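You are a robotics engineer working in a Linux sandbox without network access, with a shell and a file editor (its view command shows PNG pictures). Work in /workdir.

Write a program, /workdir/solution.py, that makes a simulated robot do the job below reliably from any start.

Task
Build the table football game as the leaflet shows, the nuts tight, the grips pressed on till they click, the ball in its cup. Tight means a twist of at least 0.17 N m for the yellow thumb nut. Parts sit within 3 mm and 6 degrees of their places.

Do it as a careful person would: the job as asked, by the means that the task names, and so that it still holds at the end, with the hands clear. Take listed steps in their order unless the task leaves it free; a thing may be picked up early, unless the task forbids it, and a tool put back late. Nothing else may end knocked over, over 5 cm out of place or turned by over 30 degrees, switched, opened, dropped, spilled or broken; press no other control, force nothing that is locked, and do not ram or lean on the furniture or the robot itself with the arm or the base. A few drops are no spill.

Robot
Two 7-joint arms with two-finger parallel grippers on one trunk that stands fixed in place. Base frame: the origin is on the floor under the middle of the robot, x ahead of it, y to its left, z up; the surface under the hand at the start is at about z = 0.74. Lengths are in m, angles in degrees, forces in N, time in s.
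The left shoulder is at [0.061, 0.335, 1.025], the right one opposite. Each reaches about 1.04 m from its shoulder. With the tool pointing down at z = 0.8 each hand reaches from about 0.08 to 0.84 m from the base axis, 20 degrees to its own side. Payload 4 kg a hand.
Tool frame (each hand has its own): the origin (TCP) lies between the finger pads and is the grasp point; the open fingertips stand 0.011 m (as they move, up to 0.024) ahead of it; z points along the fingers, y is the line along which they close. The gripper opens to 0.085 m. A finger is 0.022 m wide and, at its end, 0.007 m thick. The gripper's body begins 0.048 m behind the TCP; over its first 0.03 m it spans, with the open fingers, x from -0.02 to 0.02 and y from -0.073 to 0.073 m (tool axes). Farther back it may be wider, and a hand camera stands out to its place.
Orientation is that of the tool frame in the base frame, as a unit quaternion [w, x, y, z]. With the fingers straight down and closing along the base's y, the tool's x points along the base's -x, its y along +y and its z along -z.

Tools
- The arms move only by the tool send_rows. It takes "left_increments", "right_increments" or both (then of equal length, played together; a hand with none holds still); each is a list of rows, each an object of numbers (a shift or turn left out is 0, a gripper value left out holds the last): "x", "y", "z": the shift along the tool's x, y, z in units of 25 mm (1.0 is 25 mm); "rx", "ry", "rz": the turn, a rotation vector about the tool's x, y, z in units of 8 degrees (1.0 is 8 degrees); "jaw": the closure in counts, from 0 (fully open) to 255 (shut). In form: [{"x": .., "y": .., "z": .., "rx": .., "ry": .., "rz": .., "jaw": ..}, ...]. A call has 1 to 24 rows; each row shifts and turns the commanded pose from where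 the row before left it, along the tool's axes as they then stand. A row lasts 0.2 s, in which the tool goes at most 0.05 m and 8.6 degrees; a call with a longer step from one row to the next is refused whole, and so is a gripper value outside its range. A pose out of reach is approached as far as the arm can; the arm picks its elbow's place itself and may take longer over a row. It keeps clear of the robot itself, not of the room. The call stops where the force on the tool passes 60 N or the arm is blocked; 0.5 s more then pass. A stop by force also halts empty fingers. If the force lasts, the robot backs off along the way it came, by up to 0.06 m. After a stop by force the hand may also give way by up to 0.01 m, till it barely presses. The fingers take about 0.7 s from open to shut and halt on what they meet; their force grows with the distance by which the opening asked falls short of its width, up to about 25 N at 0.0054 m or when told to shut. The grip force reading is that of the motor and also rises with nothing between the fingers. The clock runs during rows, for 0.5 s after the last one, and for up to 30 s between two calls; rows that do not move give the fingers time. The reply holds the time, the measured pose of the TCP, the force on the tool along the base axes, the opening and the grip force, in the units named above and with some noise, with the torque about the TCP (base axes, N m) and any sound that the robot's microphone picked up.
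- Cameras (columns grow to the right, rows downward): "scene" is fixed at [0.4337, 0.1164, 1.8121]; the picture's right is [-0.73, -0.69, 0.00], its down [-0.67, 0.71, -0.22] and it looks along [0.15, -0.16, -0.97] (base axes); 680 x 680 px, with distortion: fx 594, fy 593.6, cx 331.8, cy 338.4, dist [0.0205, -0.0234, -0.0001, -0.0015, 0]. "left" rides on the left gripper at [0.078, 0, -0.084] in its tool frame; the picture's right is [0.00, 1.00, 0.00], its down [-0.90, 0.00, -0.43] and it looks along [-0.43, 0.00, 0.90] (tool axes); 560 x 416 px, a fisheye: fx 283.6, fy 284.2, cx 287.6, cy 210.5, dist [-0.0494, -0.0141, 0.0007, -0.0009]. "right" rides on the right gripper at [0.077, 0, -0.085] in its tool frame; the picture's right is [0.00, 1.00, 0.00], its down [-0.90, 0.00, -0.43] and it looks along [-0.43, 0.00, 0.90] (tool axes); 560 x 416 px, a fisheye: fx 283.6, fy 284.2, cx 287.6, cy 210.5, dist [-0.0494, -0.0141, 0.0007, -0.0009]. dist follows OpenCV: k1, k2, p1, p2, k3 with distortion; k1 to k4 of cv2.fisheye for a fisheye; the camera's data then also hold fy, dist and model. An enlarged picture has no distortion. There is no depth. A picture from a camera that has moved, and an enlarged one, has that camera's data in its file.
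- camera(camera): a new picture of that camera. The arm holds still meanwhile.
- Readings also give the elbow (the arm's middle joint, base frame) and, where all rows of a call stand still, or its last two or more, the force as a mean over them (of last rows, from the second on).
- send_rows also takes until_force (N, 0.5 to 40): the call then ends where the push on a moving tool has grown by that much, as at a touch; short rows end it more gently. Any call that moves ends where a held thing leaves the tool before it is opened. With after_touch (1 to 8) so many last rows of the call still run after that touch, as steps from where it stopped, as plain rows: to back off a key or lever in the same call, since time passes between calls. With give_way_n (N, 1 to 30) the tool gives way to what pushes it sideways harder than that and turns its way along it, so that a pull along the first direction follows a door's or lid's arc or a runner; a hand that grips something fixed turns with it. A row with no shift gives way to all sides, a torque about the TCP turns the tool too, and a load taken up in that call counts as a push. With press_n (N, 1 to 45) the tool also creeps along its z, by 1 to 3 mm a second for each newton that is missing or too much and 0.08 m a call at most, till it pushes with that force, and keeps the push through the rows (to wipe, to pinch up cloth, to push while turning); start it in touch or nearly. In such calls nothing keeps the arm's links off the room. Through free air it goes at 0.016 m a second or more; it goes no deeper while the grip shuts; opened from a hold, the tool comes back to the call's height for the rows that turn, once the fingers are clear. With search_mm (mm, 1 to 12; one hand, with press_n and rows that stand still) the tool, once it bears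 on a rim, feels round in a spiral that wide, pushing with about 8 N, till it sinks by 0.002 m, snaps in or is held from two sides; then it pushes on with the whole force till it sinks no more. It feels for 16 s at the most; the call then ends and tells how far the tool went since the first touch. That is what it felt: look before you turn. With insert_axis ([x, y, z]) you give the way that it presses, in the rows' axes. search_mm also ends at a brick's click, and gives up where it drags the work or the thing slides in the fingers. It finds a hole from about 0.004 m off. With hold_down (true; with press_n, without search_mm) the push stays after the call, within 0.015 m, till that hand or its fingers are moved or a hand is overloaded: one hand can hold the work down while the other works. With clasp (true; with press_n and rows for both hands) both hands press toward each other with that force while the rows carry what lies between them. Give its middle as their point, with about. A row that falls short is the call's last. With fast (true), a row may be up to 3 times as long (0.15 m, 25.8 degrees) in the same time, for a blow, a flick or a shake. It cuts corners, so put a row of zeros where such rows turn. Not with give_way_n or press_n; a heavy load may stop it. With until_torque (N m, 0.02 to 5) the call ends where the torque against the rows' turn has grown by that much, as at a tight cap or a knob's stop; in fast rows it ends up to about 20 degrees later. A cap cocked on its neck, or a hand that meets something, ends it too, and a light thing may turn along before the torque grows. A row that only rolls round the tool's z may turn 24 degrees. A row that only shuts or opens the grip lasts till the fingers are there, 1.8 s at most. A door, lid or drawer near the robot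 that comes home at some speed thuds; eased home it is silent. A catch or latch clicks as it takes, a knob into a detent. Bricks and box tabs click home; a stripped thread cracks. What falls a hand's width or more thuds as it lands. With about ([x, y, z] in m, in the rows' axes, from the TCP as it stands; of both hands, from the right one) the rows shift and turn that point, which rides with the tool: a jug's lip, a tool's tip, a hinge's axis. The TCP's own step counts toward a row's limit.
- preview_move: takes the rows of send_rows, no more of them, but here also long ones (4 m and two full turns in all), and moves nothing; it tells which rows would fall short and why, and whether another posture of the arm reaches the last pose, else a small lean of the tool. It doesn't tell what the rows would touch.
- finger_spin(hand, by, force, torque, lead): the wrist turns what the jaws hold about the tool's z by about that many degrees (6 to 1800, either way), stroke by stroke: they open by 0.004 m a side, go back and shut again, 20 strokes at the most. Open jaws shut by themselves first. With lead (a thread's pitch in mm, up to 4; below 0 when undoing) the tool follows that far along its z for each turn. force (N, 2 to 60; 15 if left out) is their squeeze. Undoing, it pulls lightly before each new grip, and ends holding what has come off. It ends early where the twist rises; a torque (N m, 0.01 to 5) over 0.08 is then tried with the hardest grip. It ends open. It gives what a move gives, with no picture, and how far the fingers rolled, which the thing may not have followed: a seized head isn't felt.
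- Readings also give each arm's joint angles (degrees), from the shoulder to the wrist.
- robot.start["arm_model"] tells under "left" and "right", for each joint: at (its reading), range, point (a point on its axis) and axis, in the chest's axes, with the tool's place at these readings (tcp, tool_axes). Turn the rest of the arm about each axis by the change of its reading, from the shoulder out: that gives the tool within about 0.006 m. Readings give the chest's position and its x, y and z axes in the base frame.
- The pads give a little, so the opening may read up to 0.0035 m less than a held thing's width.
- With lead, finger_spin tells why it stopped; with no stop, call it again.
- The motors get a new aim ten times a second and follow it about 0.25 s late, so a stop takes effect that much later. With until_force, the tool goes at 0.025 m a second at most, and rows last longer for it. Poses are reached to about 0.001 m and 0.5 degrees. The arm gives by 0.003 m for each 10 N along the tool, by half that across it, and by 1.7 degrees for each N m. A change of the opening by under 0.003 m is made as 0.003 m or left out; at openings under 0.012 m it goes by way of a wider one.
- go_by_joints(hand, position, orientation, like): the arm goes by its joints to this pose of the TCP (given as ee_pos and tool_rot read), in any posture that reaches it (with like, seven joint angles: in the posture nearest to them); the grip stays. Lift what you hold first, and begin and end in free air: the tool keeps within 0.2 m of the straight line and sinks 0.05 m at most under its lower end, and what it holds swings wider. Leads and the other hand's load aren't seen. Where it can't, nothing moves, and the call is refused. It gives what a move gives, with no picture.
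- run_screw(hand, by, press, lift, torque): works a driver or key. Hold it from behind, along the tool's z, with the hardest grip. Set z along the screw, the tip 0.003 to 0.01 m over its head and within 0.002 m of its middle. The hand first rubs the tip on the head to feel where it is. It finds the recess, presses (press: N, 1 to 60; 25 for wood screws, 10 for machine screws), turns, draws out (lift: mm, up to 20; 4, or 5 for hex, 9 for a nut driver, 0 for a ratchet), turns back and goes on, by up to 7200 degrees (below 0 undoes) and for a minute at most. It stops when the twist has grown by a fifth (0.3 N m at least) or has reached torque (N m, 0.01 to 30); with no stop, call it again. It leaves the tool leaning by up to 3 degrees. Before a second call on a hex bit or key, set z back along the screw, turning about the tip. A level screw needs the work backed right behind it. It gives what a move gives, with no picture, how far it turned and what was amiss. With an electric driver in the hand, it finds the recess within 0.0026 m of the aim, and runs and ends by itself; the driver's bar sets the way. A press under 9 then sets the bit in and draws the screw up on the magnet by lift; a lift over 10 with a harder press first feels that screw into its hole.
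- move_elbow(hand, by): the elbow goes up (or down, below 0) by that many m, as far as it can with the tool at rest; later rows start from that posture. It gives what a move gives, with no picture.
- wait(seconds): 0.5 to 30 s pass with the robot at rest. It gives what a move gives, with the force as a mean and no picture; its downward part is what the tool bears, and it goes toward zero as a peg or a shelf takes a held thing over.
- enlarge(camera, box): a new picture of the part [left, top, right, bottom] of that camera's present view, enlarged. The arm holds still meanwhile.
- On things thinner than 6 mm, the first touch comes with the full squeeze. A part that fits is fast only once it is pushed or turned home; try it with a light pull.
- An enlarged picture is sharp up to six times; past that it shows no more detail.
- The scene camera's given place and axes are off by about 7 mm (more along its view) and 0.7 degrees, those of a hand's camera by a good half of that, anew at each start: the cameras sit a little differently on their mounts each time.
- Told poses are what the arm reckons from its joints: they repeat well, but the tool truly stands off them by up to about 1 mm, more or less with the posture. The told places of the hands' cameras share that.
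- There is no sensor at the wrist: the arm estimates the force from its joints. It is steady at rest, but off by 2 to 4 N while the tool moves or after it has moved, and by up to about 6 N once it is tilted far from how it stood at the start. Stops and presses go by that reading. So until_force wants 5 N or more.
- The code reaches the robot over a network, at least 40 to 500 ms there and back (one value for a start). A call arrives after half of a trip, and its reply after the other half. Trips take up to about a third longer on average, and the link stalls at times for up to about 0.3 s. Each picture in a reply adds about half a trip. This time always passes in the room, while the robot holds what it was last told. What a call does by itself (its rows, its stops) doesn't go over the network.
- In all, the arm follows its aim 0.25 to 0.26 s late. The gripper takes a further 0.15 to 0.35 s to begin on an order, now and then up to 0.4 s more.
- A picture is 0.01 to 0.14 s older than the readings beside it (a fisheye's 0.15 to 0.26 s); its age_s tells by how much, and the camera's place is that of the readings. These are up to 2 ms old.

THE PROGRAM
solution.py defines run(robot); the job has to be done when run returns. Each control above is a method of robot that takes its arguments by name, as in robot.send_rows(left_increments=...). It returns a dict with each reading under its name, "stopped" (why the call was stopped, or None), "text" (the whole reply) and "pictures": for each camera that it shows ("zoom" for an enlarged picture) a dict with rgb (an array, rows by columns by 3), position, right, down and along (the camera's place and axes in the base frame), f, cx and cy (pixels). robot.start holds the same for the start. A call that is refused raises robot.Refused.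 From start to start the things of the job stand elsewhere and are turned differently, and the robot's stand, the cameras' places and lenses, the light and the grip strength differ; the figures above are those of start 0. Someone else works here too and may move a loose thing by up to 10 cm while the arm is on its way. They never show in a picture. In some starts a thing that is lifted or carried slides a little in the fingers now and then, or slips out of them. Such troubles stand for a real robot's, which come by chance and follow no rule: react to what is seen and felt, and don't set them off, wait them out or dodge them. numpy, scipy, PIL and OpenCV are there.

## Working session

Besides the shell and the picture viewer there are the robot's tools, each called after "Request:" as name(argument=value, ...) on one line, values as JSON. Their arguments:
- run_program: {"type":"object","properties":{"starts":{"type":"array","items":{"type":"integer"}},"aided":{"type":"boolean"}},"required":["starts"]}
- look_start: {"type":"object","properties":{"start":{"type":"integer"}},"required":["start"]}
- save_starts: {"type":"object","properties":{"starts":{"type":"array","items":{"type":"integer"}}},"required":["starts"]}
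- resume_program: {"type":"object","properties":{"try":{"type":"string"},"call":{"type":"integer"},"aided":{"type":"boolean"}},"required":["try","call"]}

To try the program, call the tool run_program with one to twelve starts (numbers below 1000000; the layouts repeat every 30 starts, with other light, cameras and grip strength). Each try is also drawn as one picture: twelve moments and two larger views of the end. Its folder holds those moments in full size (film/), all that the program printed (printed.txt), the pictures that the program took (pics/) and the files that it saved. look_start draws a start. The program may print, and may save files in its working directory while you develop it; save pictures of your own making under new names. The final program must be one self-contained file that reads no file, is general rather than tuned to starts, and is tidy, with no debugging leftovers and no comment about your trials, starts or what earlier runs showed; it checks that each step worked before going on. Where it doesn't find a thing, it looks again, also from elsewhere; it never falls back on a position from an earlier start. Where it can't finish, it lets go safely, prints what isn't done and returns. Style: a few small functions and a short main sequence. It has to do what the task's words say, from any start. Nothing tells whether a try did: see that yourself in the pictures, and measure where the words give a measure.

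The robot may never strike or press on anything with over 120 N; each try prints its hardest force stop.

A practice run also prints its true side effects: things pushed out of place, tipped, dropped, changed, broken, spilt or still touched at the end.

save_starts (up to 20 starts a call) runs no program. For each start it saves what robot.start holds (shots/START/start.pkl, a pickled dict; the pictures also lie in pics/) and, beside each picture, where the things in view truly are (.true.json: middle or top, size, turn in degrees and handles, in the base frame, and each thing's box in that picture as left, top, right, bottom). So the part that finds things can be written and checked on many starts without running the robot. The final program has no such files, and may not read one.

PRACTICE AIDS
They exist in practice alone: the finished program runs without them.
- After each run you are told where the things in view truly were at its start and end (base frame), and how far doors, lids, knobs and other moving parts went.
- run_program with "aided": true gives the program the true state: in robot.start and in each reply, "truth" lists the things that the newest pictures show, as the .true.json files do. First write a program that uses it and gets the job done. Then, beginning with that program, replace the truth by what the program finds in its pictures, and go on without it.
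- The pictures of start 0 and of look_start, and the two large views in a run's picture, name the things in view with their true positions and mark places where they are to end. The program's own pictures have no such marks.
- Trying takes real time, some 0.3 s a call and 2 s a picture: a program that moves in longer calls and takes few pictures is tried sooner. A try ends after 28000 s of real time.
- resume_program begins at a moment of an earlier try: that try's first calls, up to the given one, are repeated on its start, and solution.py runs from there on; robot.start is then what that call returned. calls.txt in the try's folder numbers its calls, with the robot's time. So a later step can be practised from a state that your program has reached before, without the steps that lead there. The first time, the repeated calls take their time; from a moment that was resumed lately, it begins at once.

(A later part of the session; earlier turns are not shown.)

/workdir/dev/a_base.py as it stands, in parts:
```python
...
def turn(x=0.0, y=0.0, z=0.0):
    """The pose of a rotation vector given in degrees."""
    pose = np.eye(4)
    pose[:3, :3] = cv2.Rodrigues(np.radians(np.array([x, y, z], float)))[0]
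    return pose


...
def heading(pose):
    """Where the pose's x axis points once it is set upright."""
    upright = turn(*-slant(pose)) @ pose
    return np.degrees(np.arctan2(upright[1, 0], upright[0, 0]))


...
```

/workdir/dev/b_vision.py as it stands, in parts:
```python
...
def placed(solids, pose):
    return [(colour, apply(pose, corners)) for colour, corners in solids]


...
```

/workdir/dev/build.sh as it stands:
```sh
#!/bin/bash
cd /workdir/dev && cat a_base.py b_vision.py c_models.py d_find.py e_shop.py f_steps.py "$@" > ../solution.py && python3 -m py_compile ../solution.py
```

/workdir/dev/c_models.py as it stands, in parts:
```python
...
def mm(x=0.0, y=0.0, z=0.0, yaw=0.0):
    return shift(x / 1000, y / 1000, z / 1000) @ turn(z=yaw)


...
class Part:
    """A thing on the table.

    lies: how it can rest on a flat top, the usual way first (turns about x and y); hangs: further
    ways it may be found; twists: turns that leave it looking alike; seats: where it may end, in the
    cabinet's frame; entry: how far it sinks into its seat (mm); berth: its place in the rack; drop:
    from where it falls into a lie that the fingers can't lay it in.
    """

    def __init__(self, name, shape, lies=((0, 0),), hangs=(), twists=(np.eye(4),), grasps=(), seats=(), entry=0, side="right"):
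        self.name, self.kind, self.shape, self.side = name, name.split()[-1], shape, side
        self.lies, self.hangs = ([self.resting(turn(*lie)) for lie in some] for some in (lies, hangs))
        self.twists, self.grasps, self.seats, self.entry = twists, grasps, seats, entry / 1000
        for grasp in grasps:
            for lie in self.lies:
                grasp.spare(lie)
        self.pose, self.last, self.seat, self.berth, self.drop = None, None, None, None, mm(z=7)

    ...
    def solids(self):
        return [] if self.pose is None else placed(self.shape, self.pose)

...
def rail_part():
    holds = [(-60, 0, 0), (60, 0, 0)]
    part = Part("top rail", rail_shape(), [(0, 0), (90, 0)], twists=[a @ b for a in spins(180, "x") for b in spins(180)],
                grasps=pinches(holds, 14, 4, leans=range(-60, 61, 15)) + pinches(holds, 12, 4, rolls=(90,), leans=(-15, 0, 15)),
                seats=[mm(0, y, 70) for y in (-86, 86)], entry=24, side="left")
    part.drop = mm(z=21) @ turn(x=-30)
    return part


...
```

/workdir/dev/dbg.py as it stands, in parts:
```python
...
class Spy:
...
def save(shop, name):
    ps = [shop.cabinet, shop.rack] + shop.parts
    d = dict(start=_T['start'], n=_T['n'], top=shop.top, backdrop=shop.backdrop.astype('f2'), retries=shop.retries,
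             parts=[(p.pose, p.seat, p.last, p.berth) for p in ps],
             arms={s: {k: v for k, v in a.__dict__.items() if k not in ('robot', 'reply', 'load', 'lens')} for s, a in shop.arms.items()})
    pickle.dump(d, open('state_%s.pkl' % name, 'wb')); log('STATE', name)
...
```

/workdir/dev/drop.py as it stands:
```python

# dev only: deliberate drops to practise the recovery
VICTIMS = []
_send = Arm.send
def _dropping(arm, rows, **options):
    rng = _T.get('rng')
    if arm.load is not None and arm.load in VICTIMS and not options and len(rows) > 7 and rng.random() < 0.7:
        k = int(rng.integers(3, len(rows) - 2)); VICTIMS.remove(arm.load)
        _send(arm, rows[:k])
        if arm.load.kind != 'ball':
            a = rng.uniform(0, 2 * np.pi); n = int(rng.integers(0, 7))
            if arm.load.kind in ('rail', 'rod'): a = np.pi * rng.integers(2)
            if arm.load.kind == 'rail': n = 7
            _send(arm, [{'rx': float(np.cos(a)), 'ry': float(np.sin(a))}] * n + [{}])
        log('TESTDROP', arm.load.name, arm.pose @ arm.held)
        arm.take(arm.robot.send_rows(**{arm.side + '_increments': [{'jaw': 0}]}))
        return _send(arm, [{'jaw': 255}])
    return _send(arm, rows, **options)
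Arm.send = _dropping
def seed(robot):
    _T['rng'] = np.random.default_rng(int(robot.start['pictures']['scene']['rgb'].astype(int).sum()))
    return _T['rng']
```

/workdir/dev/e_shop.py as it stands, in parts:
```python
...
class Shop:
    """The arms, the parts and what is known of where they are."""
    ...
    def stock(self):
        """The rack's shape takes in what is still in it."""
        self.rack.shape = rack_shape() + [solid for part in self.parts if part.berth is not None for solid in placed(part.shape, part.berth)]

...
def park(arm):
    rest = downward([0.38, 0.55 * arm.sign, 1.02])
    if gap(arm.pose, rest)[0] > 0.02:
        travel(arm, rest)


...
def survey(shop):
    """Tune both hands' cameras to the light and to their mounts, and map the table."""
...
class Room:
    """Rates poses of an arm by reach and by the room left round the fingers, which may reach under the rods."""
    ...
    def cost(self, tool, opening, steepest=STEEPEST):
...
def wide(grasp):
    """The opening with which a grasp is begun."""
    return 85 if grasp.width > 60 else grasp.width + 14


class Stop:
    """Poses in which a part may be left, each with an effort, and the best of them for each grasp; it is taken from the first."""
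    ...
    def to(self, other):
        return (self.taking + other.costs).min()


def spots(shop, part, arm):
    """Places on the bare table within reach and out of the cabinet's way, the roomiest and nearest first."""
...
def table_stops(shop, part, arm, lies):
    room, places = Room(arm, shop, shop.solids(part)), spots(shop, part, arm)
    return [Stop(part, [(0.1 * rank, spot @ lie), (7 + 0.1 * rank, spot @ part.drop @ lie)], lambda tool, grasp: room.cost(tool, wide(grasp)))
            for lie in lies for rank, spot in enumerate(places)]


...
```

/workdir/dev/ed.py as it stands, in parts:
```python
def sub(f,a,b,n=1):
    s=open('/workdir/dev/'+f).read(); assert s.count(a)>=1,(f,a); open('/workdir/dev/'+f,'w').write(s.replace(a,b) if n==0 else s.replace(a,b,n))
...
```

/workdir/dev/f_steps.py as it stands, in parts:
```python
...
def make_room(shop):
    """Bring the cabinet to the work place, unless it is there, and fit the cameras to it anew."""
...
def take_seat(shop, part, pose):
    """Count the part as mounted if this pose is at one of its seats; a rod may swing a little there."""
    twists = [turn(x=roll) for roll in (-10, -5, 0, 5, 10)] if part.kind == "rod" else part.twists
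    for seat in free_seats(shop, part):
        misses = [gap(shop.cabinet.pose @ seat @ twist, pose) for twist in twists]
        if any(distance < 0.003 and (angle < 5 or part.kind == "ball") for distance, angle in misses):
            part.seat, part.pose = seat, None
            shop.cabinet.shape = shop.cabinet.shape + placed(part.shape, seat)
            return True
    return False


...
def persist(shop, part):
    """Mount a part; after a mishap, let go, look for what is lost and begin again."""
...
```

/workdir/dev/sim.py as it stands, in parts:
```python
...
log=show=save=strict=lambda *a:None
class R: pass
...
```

```bash
cd /workdir/runs; for s in 0 1 5; do echo == $s; sed -n '/STATE room/,$p' 031_start$s/log.txt | grep -vE "review|cabinet 0|hold|feel|grasp" | cut -c1-210 | head -38; done
```

```text
== 0
#154 t385 STATE room
#154 t385 route red defence rod left 0.9141 6 [675.0 234.5 812.7 y0.0] [515.4 38.7 815.7 y-1.0] True
#160 t398 inspect red defence rod 0.4354 0 [674.5 233.8 795.5 y180.0] (0.0009154,0.04483)
#167 t413 TESTDROP red defence rod [520.6 20.0 901.6 y179.4 s0.2]
#168 t415 SOUND heard: thud
#169 t416 TROUBLE the red defence rod slipped out of the fingers
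#198 t477 locate red defence rod (0.05545,[519.2 22.2 795.0 y179.5]) (0.05293,[519.8 25.0 808.2 y-177.0 s87.0]) (0.05208,[520.3 16.8 808.2 y179.1 s87.0]) tilted (0.2973,[520.3 19.6 807.4 y-179.5 s0.1]) (0.04923
#198 t477 locate red defence rod (0.08694,[521.1 15.7 808.2 y177.9 s87.0]) (0.05696,[521.3 25.3 808.2 y-177.7 s87.0]) (0.0349,[519.0 24.2 795.0 y-179.8]) tilted (0.3146,[521.2 20.5 809.1 y-179.9 s1.1]) (0.07924
#207 t532 locate red defence rod (0.05826,[519.9 22.0 795.0 y179.5]) (0.0532,[520.4 16.1 808.2 y178.8 s87.0]) (0.04279,[520.1 25.5 808.2 y-176.7 s87.0]) tilted (0.2595,[520.4 19.9 807.6 y-179.4 s0.8]) (0.05297,
#207 t532 route red defence rod left 0.3936 6 [520.3 19.6 824.6 y0.5 s0.1] [515.4 38.7 815.7 y-1.0] True
#212 t570 inspect red defence rod 0.3614 0 [519.7 19.6 807.4 y-179.6 s0.1] (0.0005088,0.1515)
#214 t573 inspect red defence rod 0.2747 0 [520.1 19.6 807.4 y-179.7 s0.1] (0.0001301,0.1813)
#234 t606 seated red defence rod 0.548 [ 0.3  -0.34  0.01] [-2.51  0.01  0.21]
#234 t606 STATE 2
#234 t606 route top rail left 0.2955 14 [442.0 384.0 766.3 y-90.0] [428.6 1.1 830.3 y-90.8] True
#237 t613 inspect top rail 0.2223 0 [441.1 322.6 746.0 y90.0] (0.001641,0.01766)
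#241 t619 inspect top rail 0.4251 0 [441.3 323.3 746.0 y90.1] (0.0009544,0.05502)
#250 t641 TESTDROP top rail [445.2 -59.2 870.4 y89.4 s55.9]
#252 t646 TROUBLE the top rail slipped out of the fingers
#285 t714 locate top rail (0.2358,[437.6 -55.1 809.0 y89.0 s90.0]) (0.1792,[437.9 -55.9 808.0 y89.2]) (0.1186,[440.4 -54.1 822.0 y89.3]) tilted (0.238,[438.1 -54.9 811.6 y89.0 s90.0]) (0.2345,[438.0 -55.0 811.4
#285 t714 locate top rail (0.2365,[734.9 -755.1 746.0 y-0.0]) (0.2358,[735.1 -754.1 747.0 y-0.0 s90.0]) (0.1963,[437.2 -52.6 809.0 y89.3 s90.0]) tilted (0.2251,[438.3 -54.2 811.1 y89.6 s83.4]) (0,None)
#295 t768 locate top rail (0,None) tilted (0,None)
#295 t768 TROUBLE no way is found to move the top rail
#324 t836 locate top rail (0.2338,[437.6 -54.4 809.0 y89.1 s90.0]) (0.1547,[437.9 -53.8 808.0 y89.1]) (0.1405,[440.0 -52.7 823.0 y89.7 s90.0]) tilted (0.2924,[437.8 -54.8 811.2 y89.6 s86.4]) (0.283,[438.9 -55.5
#324 t836 locate top rail (0.2231,[437.1 -53.3 809.0 y89.3 s90.0]) (0.1775,[435.9 -57.4 808.0 y89.5]) (0.1769,[660.2 -754.7 746.0 y-0.1]) tilted (0.2603,[438.7 -54.4 812.0 y89.0 s16.0]) (0.2592,[439.0 -54.4 812
#333 t889 locate top rail (0.2287,[437.4 -54.4 809.0 y89.1 s90.0]) (0.1454,[437.8 -53.8 808.0 y89.0]) (0.1377,[439.7 -52.6 823.0 y89.7 s90.0]) tilted (0.2929,[438.2 -54.8 812.3 y90.0 s88.4]) (0.2771,[437.3 -54.
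#333 t889 TROUBLE no way is found to move the top rail
#366 t967 locate top rail (0.2443,[437.7 -54.7 809.0 y89.1 s90.0]) (0.2015,[437.8 -55.4 808.0 y89.2]) (0.1201,[439.1 -55.9 822.0 y89.3]) tilted (0.253,[438.3 -54.7 811.9 y89.1 s89.6]) (0.2521,[438.3 -54.7 811.8
#366 t967 locate top rail (0.2088,[437.2 -52.5 809.0 y89.2 s90.0]) (0.1821,[733.4 -755.1 746.0 y0.0]) (0.1805,[732.8 -754.1 747.0 y0.0 s90.0]) tilted (0.2574,[440.9 -54.7 816.3 y87.0 s81.8]) (0.2532,[438.1 -54.
#375 t1019 locate top rail (0.2283,[437.6 -55.4 809.0 y89.0 s90.0]) (0.1891,[437.5 -56.1 808.0 y89.1]) (0.1028,[438.8 -53.9 822.0 y89.4]) tilted (0.2388,[438.1 -54.9 811.5 y88.7 s89.9]) (0.2388,[438.1 -54.8 811
#375 t1019 TROUBLE no way is found to move the top rail
#406 t1095 locate top rail (0.2165,[437.5 -54.5 809.0 y89.1 s90.0]) (0.1679,[437.9 -55.6 808.0 y89.1]) (0.1167,[439.9 -53.8 822.0 y89.8]) tilted (0.249,[438.0 -54.9 812.4 y88.9 s87.2]) (0.244,[438.1 -55.1 811.9
#406 t1095 locate top rail (0.2228,[734.8 -755.1 746.0 y-0.0]) (0.2154,[734.5 -754.1 747.0 y-0.0 s90.0]) (0.1904,[437.1 -57.9 809.0 y89.3 s90.0]) tilted (0.2279,[438.4 -54.3 811.1 y89.4 s84.0]) (0.2228,[440.9 -
#415 t1147 locate top rail (0,None) tilted (0,None)
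#415 t1147 TROUBLE no way is found to move the top rail
#448 t1220 locate top rail (0.2449,[437.4 -54.5 809.0 y89.1 s90.0]) (0.144,[437.8 -54.2 808.0 y89.1]) (0.1233,[439.7 -57.7 823.0 y89.7 s90.0]) tilted (0.2937,[437.6 -54.6 813.2 y90.3 s80.0]) (0.2672,[438.3 -56.
#448 t1220 locate top rail (0.2406,[437.2 -53.6 809.0 y89.3 s90.0]) (0.2366,[878.0 -753.7 747.0 y0.0 s90.0]) (0.2219,[869.2 -754.6 746.0 y0.1]) tilted (0.2795,[439.1 -54.9 812.4 y88.8 s83.0]) (0.2719,[439.1 -55
#457 t1273 locate top rail (0.2325,[437.5 -54.5 809.0 y89.0 s90.0]) (0.1526,[437.9 -54.1 808.0 y89.0]) (0.1113,[439.3 -57.5 823.0 y89.6 s90.0]) tilted (0.2875,[437.7 -54.7 812.3 y90.1 s81.3]) (0.2869,[438.9 -56
== 1
#183 t448 STATE room
#183 t448 route red defence rod left 0.9076 6 [675.0 336.4 812.7 y0.1] [512.8 41.4 815.8 y-0.1] True
#191 t462 inspect red defence rod 0.4472 0 [673.7 335.3 795.5 y180.0] (0.00172,0.0848)
#198 t476 TESTDROP red defence rod [509.7 23.4 904.2 y-180.0 s23.9]
#199 t478 SOUND heard: thud
#200 t480 TROUBLE the red defence rod slipped out of the fingers
#229 t534 locate red defence rod (0.0426,[511.4 11.5 808.2 y177.4 s87.0]) (0.04217,[509.3 19.5 795.0 y178.9]) (0.04146,[511.2 23.1 808.2 y-177.4 s87.0]) tilted (0.1792,[511.4 18.5 806.7 y-179.6 s1.8]) (0.04294,
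#229 t534 locate red defence rod (0.05455,[512.8 13.3 808.2 y179.3 s87.0]) (0.03129,[508.6 17.1 795.0 y179.3]) (0.02833,[512.1 17.8 808.2 y-178.7 s87.0]) tilted (0.2239,[510.6 16.4 805.7 y-179.8 s9.2]) (0.05973
#238 t587 locate red defence rod (0.05342,[511.6 19.6 795.0 y178.8]) (0.05262,[510.6 23.1 808.2 y-177.5 s87.0]) (0.04726,[511.1 11.9 808.2 y177.5 s87.0]) tilted (0.2774,[511.0 18.0 807.9 y-180.0 s1.4]) (0.1085,
#238 t587 route red defence rod left 0.4343 6 [511.0 18.4 825.2 y0.0 s1.4] [512.8 41.4 815.8 y-0.1] True
#243 t622 inspect red defence rod 0.3292 0 [510.8 17.1 807.9 y-179.9 s1.4] (0.000894,0.06262)
#245 t624 inspect red defence rod 0.1579 0 [510.9 17.6 807.9 y-179.8 s1.4] (0.0004398,0.1948)
#247 t626 inspect red defence rod 0.1691 0 [510.7 17.3 807.9 y-179.7 s1.4] (0.0007713,0.2521)
#266 t655 seated red defence rod 0.4757 [-0.31 -0.45 -0.01] [4.85 0.05 0.34]
#266 t655 STATE 2
#266 t655 route top rail left 0.6197 14 [706.0 531.5 766.3 y15.0] [426.7 -115.1 830.3 y-90.0] True
#269 t662 inspect top rail 0.4539 0 [648.9 517.1 746.0 y15.1] (0.001462,0.1079)
#277 t679 TESTDROP top rail [566.6 283.1 893.9 y-43.8 s55.8]
#279 t683 TROUBLE the top rail slipped out of the fingers
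#310 t740 locate top rail (0.2124,[619.6 254.5 758.0 y119.6]) (0.1932,[620.6 249.2 746.0 y119.6]) (0.1715,[626.4 257.3 808.0 y119.5]) tilted (0.5454,[628.8 248.0 789.9 y131.7 s83.1]) (0.5446,[628.8 248.1 790.3 
#310 t740 route top rail left 17.3 12 [653.0 195.2 792.9 y-64.9 s7.1] [698.7 212.0 776.0 y-8.7 s61.1] False
#315 t761 inspect top rail 0.3418 0 [628.8 248.2 789.9 y131.1 s83.1] (0.0002344,0.6308)
#317 t763 inspect top rail 0.4324 0 [629.1 248.4 789.9 y131.3 s83.1] (0.0005015,0.45)
#322 t774 route top rail left 1.197 14 [655.2 190.7 791.1 y-64.4 s18.1] [426.7 -115.1 830.3 y-90.0] True
#325 t778 inspect top rail 0.533 0 [629.2 247.8 789.0 y116.1 s18.1] (0.0005851,0.524)
#346 t811 seated top rail 0.4265 [ 0.25  1.   -0.  ] [-0.   -0.01  0.23]
#346 t811 STATE 6
#346 t811 route red score bar right 0.4516 14 [598.0 -348.0 784.3 y72.8] [513.3 91.1 848.3 y-0.1] True
#352 t824 inspect red score bar 0.5346 0 [599.3 -347.5 740.0 y-107.2] (0.001427,0.01105)
#359 t836 TESTDROP red score bar [565.3 -323.3 863.2 y-112.9 s32.1]
#361 t840 TROUBLE the red score bar slipped out of the fingers
#396 t903 locate red score bar (0.5244,[579.1 -340.8 775.0 y-81.3]) (0.2029,[578.8 -340.9 740.0 y98.7]) (0.186,[605.6 -336.5 746.8 y-81.5 s90.0]) tilted (0.02876,[628.5 -423.0 776.3 y143.3 s2.0]) (0.02831,[629.
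#396 t903 route red score bar right 31.02 14 [571.2 -289.4 790.6 y8.7] [546.1 -489.2 790.6 y53.7] False
#399 t929 inspect red score bar 0.5445 0 [578.8 -341.1 775.0 y-81.3] (0.0004036,0.04868)
#406 t946 set down r [546.4 -488.3 791.0 y53.7] off [0. 0. 0.] F [0.1 0.7 1.7] T [-0.02, 0.09, -0.02] o 0.0139 34.7 J [-33  47 -25  91  25  47  52] stopped in row 3 (right hand): the force on the tool changed b
#408 t949 route red score bar right 25.4 14 [534.2 -505.4 779.3 y53.7 s60.0] [531.3 -526.3 767.0 y98.7 s30.0] False
#411 t970 inspect red score bar 0.6224 0 [588.8 -519.8 775.0 y-36.1] (0.0008052,0.2457)
#419 t990 set down r [531.3 -526.3 767.9 y98.8 s29.9] off [0. 0. 0.] F [ 0.9 -0.3  0.9] T [0.02, 0.04, -0.21] o 0.0139 34.3 J [-10  47  -6 106  64  38  49] stopped in row 3 (right hand): the force on the tool c
== 5
#182 t412 STATE room
#182 t412 route red defence rod left 0.9067 6 [674.2 333.6 812.7 y-0.0] [513.5 42.5 815.7 y-0.2] True
#188 t423 inspect red defence rod 0.4581 0 [673.9 333.4 795.5 y179.8] (0.000337,0.1854)
#195 t437 TESTDROP red defence rod [546.4 84.8 905.5 y179.8 s39.7]
#197 t440 TROUBLE the red defence rod slipped out of the fingers
#226 t491 locate red defence rod (0.3332,[542.1 45.5 808.2 y177.1 s87.0]) (0.2724,[542.2 45.4 808.2 y-2.3 s87.0]) (0.05153,[542.5 44.9 822.2 y178.9 s87.0]) tilted (0.3515,[542.1 45.4 806.9 y177.1 s86.1]) (0.346
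#226 t491 locate red defence rod (0.2582,[542.5 45.4 808.2 y177.2 s87.0]) (0.2053,[542.3 45.3 808.2 y-2.7 s87.0]) (0.08306,[543.7 38.7 822.2 y177.0 s87.0]) tilted (0.3037,[542.3 44.3 809.5 y175.4 s89.3]) (0.291
#234 t538 locate red defence rod (0.3674,[542.3 45.3 808.2 y177.2 s87.0]) (0.2896,[542.4 45.3 808.2 y-2.6 s87.0]) (0.05694,[543.7 41.8 822.2 y1.2 s87.0]) tilted (0.3837,[542.2 45.4 807.2 y177.0 s88.7]) (0.3794,
#234 t538 route red defence rod left 11.47 6 [542.4 46.2 828.4 y-2.8 s3.0] [513.5 52.5 816.1 y-0.2 s30.0] True
#237 t571 inspect red defence rod 0.4374 0 [542.0 45.1 808.2 y177.3 s87.0] (0.0004555,0.1441)
#257 t599 seated red defence rod 0.09992 [ 0.58  0.17 -0.04] [ 0.07  0.32 -0.31]
#257 t599 TROUBLE the red defence rod isn't seen to sit right
#286 t652 locate red defence rod (0.121,[512.7 44.3 795.0 y179.6]) (0.1015,[512.1 45.0 791.2 y179.5 s30.0]) (0.06307,[511.5 45.0 791.2 y-0.9 s30.0]) tilted (0.2456,[512.0 43.2 798.8 y179.6 s9.5]) (0.2369,[511.9
#286 t652 locate red defence rod (0.1383,[511.6 43.7 795.0 y179.2]) (0.03619,[511.5 43.9 791.2 y177.7 s30.0]) (0.029,[511.5 43.9 791.2 y-2.4 s30.0]) tilted (0.1898,[512.1 43.3 798.8 y179.8 s10.9]) (0.1859,[512.
#295 t704 locate red defence rod (0.1441,[511.3 43.4 795.0 y179.1]) (0.08655,[511.9 43.9 791.2 y178.7 s30.0]) (0.05618,[514.2 72.7 758.2 y-3.6 s87.0]) tilted (0.2433,[512.5 44.1 799.0 y179.7 s10.0]) (0.12,[511.
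#295 t704 STATE 2
#295 t704 route top rail left 0.2722 14 [646.0 568.0 766.3 y-30.0] [426.1 4.5 830.3 y-90.4] True
#300 t738 inspect top rail 0.48 0 [698.4 538.4 746.0 y149.9] (0.0005094,0.09937)
#309 t753 TESTDROP top rail [707.0 551.6 869.9 y149.6 s55.7]
#311 t756 TROUBLE the top rail slipped out of the fingers
#345 t816 locate top rail (0.5761,[696.5 588.9 746.0 y146.8]) (0.5282,[696.0 588.2 747.0 y146.8 s90.0]) (0.1114,[561.5 675.9 747.0 y146.9 s90.0]) tilted (0.008356,[605.6 295.8 753.6 y90.0 s6.7]) (0,None)
#345 t816 route top rail left 0.303 14 [646.2 621.7 766.3 y-33.2] [426.1 4.5 830.3 y-90.4] True
#350 t834 inspect top rail 0.3706 0 [695.4 589.4 746.0 y146.8] (0.001196,0.02922)
#352 t837 inspect top rail 0.4334 0 [697.2 588.2 746.0 y146.8] (0.0009735,0.05211)
#357 t847 slide top rail [-8.49  8.49  0.  ] 0.3817 left [699.3 586.1 778.1 y45.0]
#360 t863 pressed l [699.9 586.4 777.7 y45.0 s0.1] off [0. 0. 0.] F [ 0.  -0.2  1.8] T [0.07, 0.08, 0.02] o 0 19.8 J [-24  68  -7  40   7  72 -26] stopped in row 2 (left hand): the force on the tool changed by 
#361 t864 pressed l [700.2 586.4 777.7 y45.0 s0.1] off [0.3 0.  2. ] F [-0.6 -0.7  3.9] T [0.11, 0.12, 0.03] o 0 15.5 J [-24  68  -7  40   7  72 -26] None
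#362 t865 slid l [692.0 595.1 777.8 y44.9 s0.3] off [0.3 0.1 1. ] F [ 2.  -1.9  3.5] T [0.29, 0.32, 0.11] o 0 20.3 J [-25  67  -7  42   7  71 -25] None
#370 t882 locate top rail (0.5471,[688.0 597.2 747.0 y146.6 s90.0]) (0.5409,[688.6 597.7 746.0 y146.6]) (0.1005,[556.0 684.0 747.0 y146.7 s90.0]) tilted (0.01042,[609.7 334.5 757.2 y90.1 s0.9]) (0,None)
#370 t882 slid to [697.2 588.2 747.1 y146.8 s90.0] [688.0 597.2 747.0 y146.6 s90.0]
#370 t882 TROUBLE no way is found to move the top rail
#401 t949 locate top rail (0.5288,[687.9 597.2 747.0 y146.7 s90.0]) (0.5242,[688.2 597.8 746.0 y146.6]) (0.1061,[823.8 508.6 746.0 y146.6]) tilted (0,None)
#401 t949 TROUBLE no way is found to move the top rail
#434 t1017 locate top rail (0.5716,[688.6 597.6 746.0 y146.6]) (0.5483,[688.1 597.0 747.0 y146.6 s90.0]) (0.09821,[824.1 508.3 746.0 y146.6]) tilted (0,None)
#434 t1017 route top rail left 0.3002 14 [638.5 630.6 766.3 y-33.4] [426.1 4.5 830.3 y-90.4] True
#439 t1035 inspect top rail 0.3528 0 [687.5 598.8 746.0 y146.6] (0.00156,0.04563)
#441 t1037 inspect top rail 0.4256 0 [689.0 597.7 746.0 y146.6] (0.0003944,0.03677)
#446 t1048 TROUBLE no way is found to move the top rail
```

```bash
cd /workdir/dev; cat > q6.py <<'E'
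import sys
sys.argv=sys.argv[:1]
exec(open('/workdir/dev/sim.py').read())
np.set_printoptions(suppress=True,precision=2,linewidth=200)
def load(run,st):
    d=pickle.load(open('/workdir/runs/%s/state_%s.pkl'%(run,st),'rb'));r=R();r.start=d['start'];shop=Shop(r)
    shop.top,shop.backdrop=d['top'],d['backdrop'].astype('f4')
    for p,q in zip([shop.cabinet,shop.rack]+shop.parts,d['parts']):
        p.pose,p.seat,p.last,p.berth=q
        if p.seat is not None: shop.cabinet.shape=shop.cabinet.shape+placed(p.shape,p.seat)
    shop.stock();return shop
if __name__=='__main__':
  for run,pose in (('031_start0',mm(437.6,-54.4,811,89.1)),('031_start5',mm(688,597,747,146.6))):
    shop=load(run,'2');p=shop.parts[6];p.pose=pose@turn(x=90)
    for arm in shop.arms.values():
        room=Room(arm,shop,shop.solids(p));start=Stop(p,[(0,p.pose)],lambda t,g:room.cost(t,wide(g)))
        S=spots(shop,p,arm);print(run,arm.side,'start',start.costs.min(),[(*(s[:2,3]*1000).round().tolist(),round(heading(s))) for s in S])
        for sg in (-30,30):
            p.drop=mm(z=21)@turn(x=sg)
            print(sg,[round(float(start.to(s)),1) for s in table_stops(shop,p,arm,p.lies[:1])])
E
python3 q6.py; sed -n '/#419/,$p' ../runs/031_start1/log.txt | grep -vE "review|cabinet 0|feel" | cut -c1-170; grep -h "seated.*rod" ../runs/030_start*/log.txt | sed 's/.*\] \[//' | awk '{print $1}' | sort -n | tr '\n' ' '
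```

```text
031_start0 left start 0.03335123550342587 [(442.0, 324.0, 90), (694.0, 396.0, 0), (690.0, 418.0, 165), (690.0, 426.0, 15), (612.0, 472.0, 150), (554.0, 502.0, 135), (678.0, 456.0, 30), (654.0, 484.0, 45)]
-30 [inf, inf, inf, inf, inf, inf, inf, inf]
30 [inf, 9.6, inf, 9.4, 10.6, 9.7, 9.7, 9.8]
031_start0 right start 0.03167247613197355 [(722.0, -224.0, 60), (576.0, -380.0, 165), (434.0, -420.0, 90), (686.0, -304.0, 45), (654.0, -544.0, 75), (678.0, -598.0, 30), (716.0, -480.0, 120), (716.0, -470.0, 135)]
-30 [inf, inf, inf, inf, inf, inf, inf, inf]
30 [9.1, inf, inf, 9.4, inf, inf, 12.3, inf]
031_start5 left start 0.10189326822782174 [(678.0, 594.0, 150), (678.0, 594.0, 135), (678.0, 594.0, 165), (676.0, 596.0, 45), (692.0, 558.0, 30), (712.0, 492.0, 0), (702.0, 524.0, 15), (630.0, 596.0, 60)]
-30 [inf, inf, inf, inf, inf, inf, inf, inf]
30 [9.2, 9.3, 9.4, 9.4, 9.6, 10.4, 10.2, 10.4]
031_start5 right start inf [(688.0, -534.0, 0), (688.0, -552.0, 15), (686.0, -568.0, 165), (690.0, -554.0, 30), (436.0, -484.0, 90), (486.0, -414.0, 75), (566.0, -554.0, 150)]
-30 [inf, inf, inf, inf, inf, inf, inf]
30 [inf, inf, inf, inf, inf, inf, inf]
#419 t990 set down r [531.3 -526.3 767.9 y98.8 s29.9] off [0. 0. 0.] F [ 0.9 -0.3  0.9] T [0.02, 0.04, -0.21] o 0.0139 34.3 J [-10  47  -6 106  64  38  49] stopped in row
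#421 t993 route red score bar right 16.33 14 [534.3 -545.7 766.4 y-81.3 s30.0] [616.3 -570.6 762.3 y53.7 s60.0] False
#425 t1010 inspect red score bar 0.5758 0 [584.1 -521.5 746.8 y-171.1 s90.0] (0.001386,0.2565)
#429 t1019 grasp red score bar 0.0139 14
#431 t1020 hold red score bar 0.6801 0.7975 0.8413 [-0.37 -0.49 -0.  ] [ 0.04 -0.01 -0.65] -0.1682  [-0.43 -0.2  -0.  ]
#434 t1032 set down r [617.1 -571.0 761.7 y54.0 s59.9] off [ 0.2 -0.2  0.5] F [-0.9 -0.7  3.1] T [-0.01, 0.02, 0.22] o 0.0139 34.3 J [-66  80 -41  66 -20  59 118] None
#446 t1057 locate red score bar (0.5432,[581.7 -523.7 740.0 y143.2]) (0.1257,[581.9 -523.8 775.0 y143.3]) (0.0502,[596.0 -505.5 746.8 y-36.7 s90.0]) tilted (0,None)
#446 t1057 route red score bar right 0.4285 14 [581.7 -523.7 784.3 y-36.8] [513.3 91.1 848.3 y-0.1] True
#449 t1066 inspect red score bar 0.5248 0 [581.4 -523.6 740.0 y143.2] (0.0003308,0.002314)
#452 t1073 grasp red score bar 0.0139 14
#454 t1075 hold red score bar 0.5111 0.7411 0.7423 [-0.83  0.07  0.  ] [-0.94  0.06  0.28] -0.05184  [-0.62 -0.22 -0.  ]
#460 t1085 hold red score bar 0.569 0.5671 0.5759 [-0.01  0.04  0.  ] [-0.66 -0.04  1.37] -0.7347  [-0.8 -0.2 -0. ]
#471 t1100 seated red score bar 0.6438 [0.09 0.96 0.02] [-0.   -0.17 -0.01]
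#471 t1100 STATE 16
#472 t1105 DONE
-4.24 -4.23 -4.19 -4.18 -4. -3.92 -3.76 -3.71 -3.11 -3.06 -2.09 -2.02 -1.56 -1.41 -1.23 -1.12 -1.1 -0.79 -0.79 -0.73 -0.6 -0.45 -0.35 -0.3 -0.14 -0.13 -0.07 -0.07 0.1 0.11 0.22 0.33 0.38 0.45 0.46 0.59 0.61 0.95 1.06 1.91 2.01 2.28 3.85 3.86 4.2 4.54 5.02 5.05 
```

```bash
cd /workdir/dev; python3 - <<'E'
from ed import *
sub('c_models.py','part.drop = mm(z=21) @ turn(x=-30)','part.drops = [mm(z=21) @ turn(x=roll) for roll in (-30, 30)]')
sub('c_models.py','self.berth, self.drop = None, None, None, None, mm(z=7)','self.berth, self.drops = None, None, None, None, [mm(z=7)]')
sub('c_models.py','its place in the rack; drop:','its place in the rack; drops:')
sub('e_shop.py','''    return [Stop(part, [(0.1 * rank, spot @ lie), (7 + 0.1 * rank, spot @ part.drop @ lie)], lambda tool, grasp: room.cost(tool, wide(grasp)))
''','''    ways = [(0, np.eye(4))] + [(7, drop) for drop in part.drops]
    return [Stop(part, [(effort + 0.1 * rank, spot @ way @ lie) for effort, way in ways], lambda tool, grasp: room.cost(tool, wide(grasp)))
''')
sub('f_steps.py','(-10, -5, 0, 5, 10)','(-2.5, 0, 2.5)')
E
cat > x9.py <<'E'
MAXT=9
def run(robot):
    rng=seed(robot);shop=Shop(Spy(robot))
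    groups=[(2,3,4,5),(6,7),(8,9,10,11),(12,13,14,15),(16,17),(18,),(0,1)]
    chosen=[int(rng.choice(groups[g])) for g in rng.choice(7,3,replace=False,p=np.array([2,3,2,2,2,2,1])/14)]
    log('VICTIMS',chosen)
    for i,p in enumerate(shop.parts):
        if i in chosen:
            if shop.top is None: survey(shop);make_room(shop)
            VICTIMS.append(p)
        if not persist(shop,p): return
        save(shop,str(i))
    for a in shop.arms.values(): park(a)
    log('DONE')
E
./build.sh dbg.py drop.py x9.py && timeout 500 python3 sim.py 0 7 12
```

```text
0 49s | y-87 goal30/30w61>0/0w61 nut15/15>0/0 nut15/15>0/0 grip15/15 grip15/15
7 54s | y-93 grip15/15 b1.0
12 58s clr:goal0/0w42 | y-87 goal15/15w42 nut15/15>0/0 grip15/15
```

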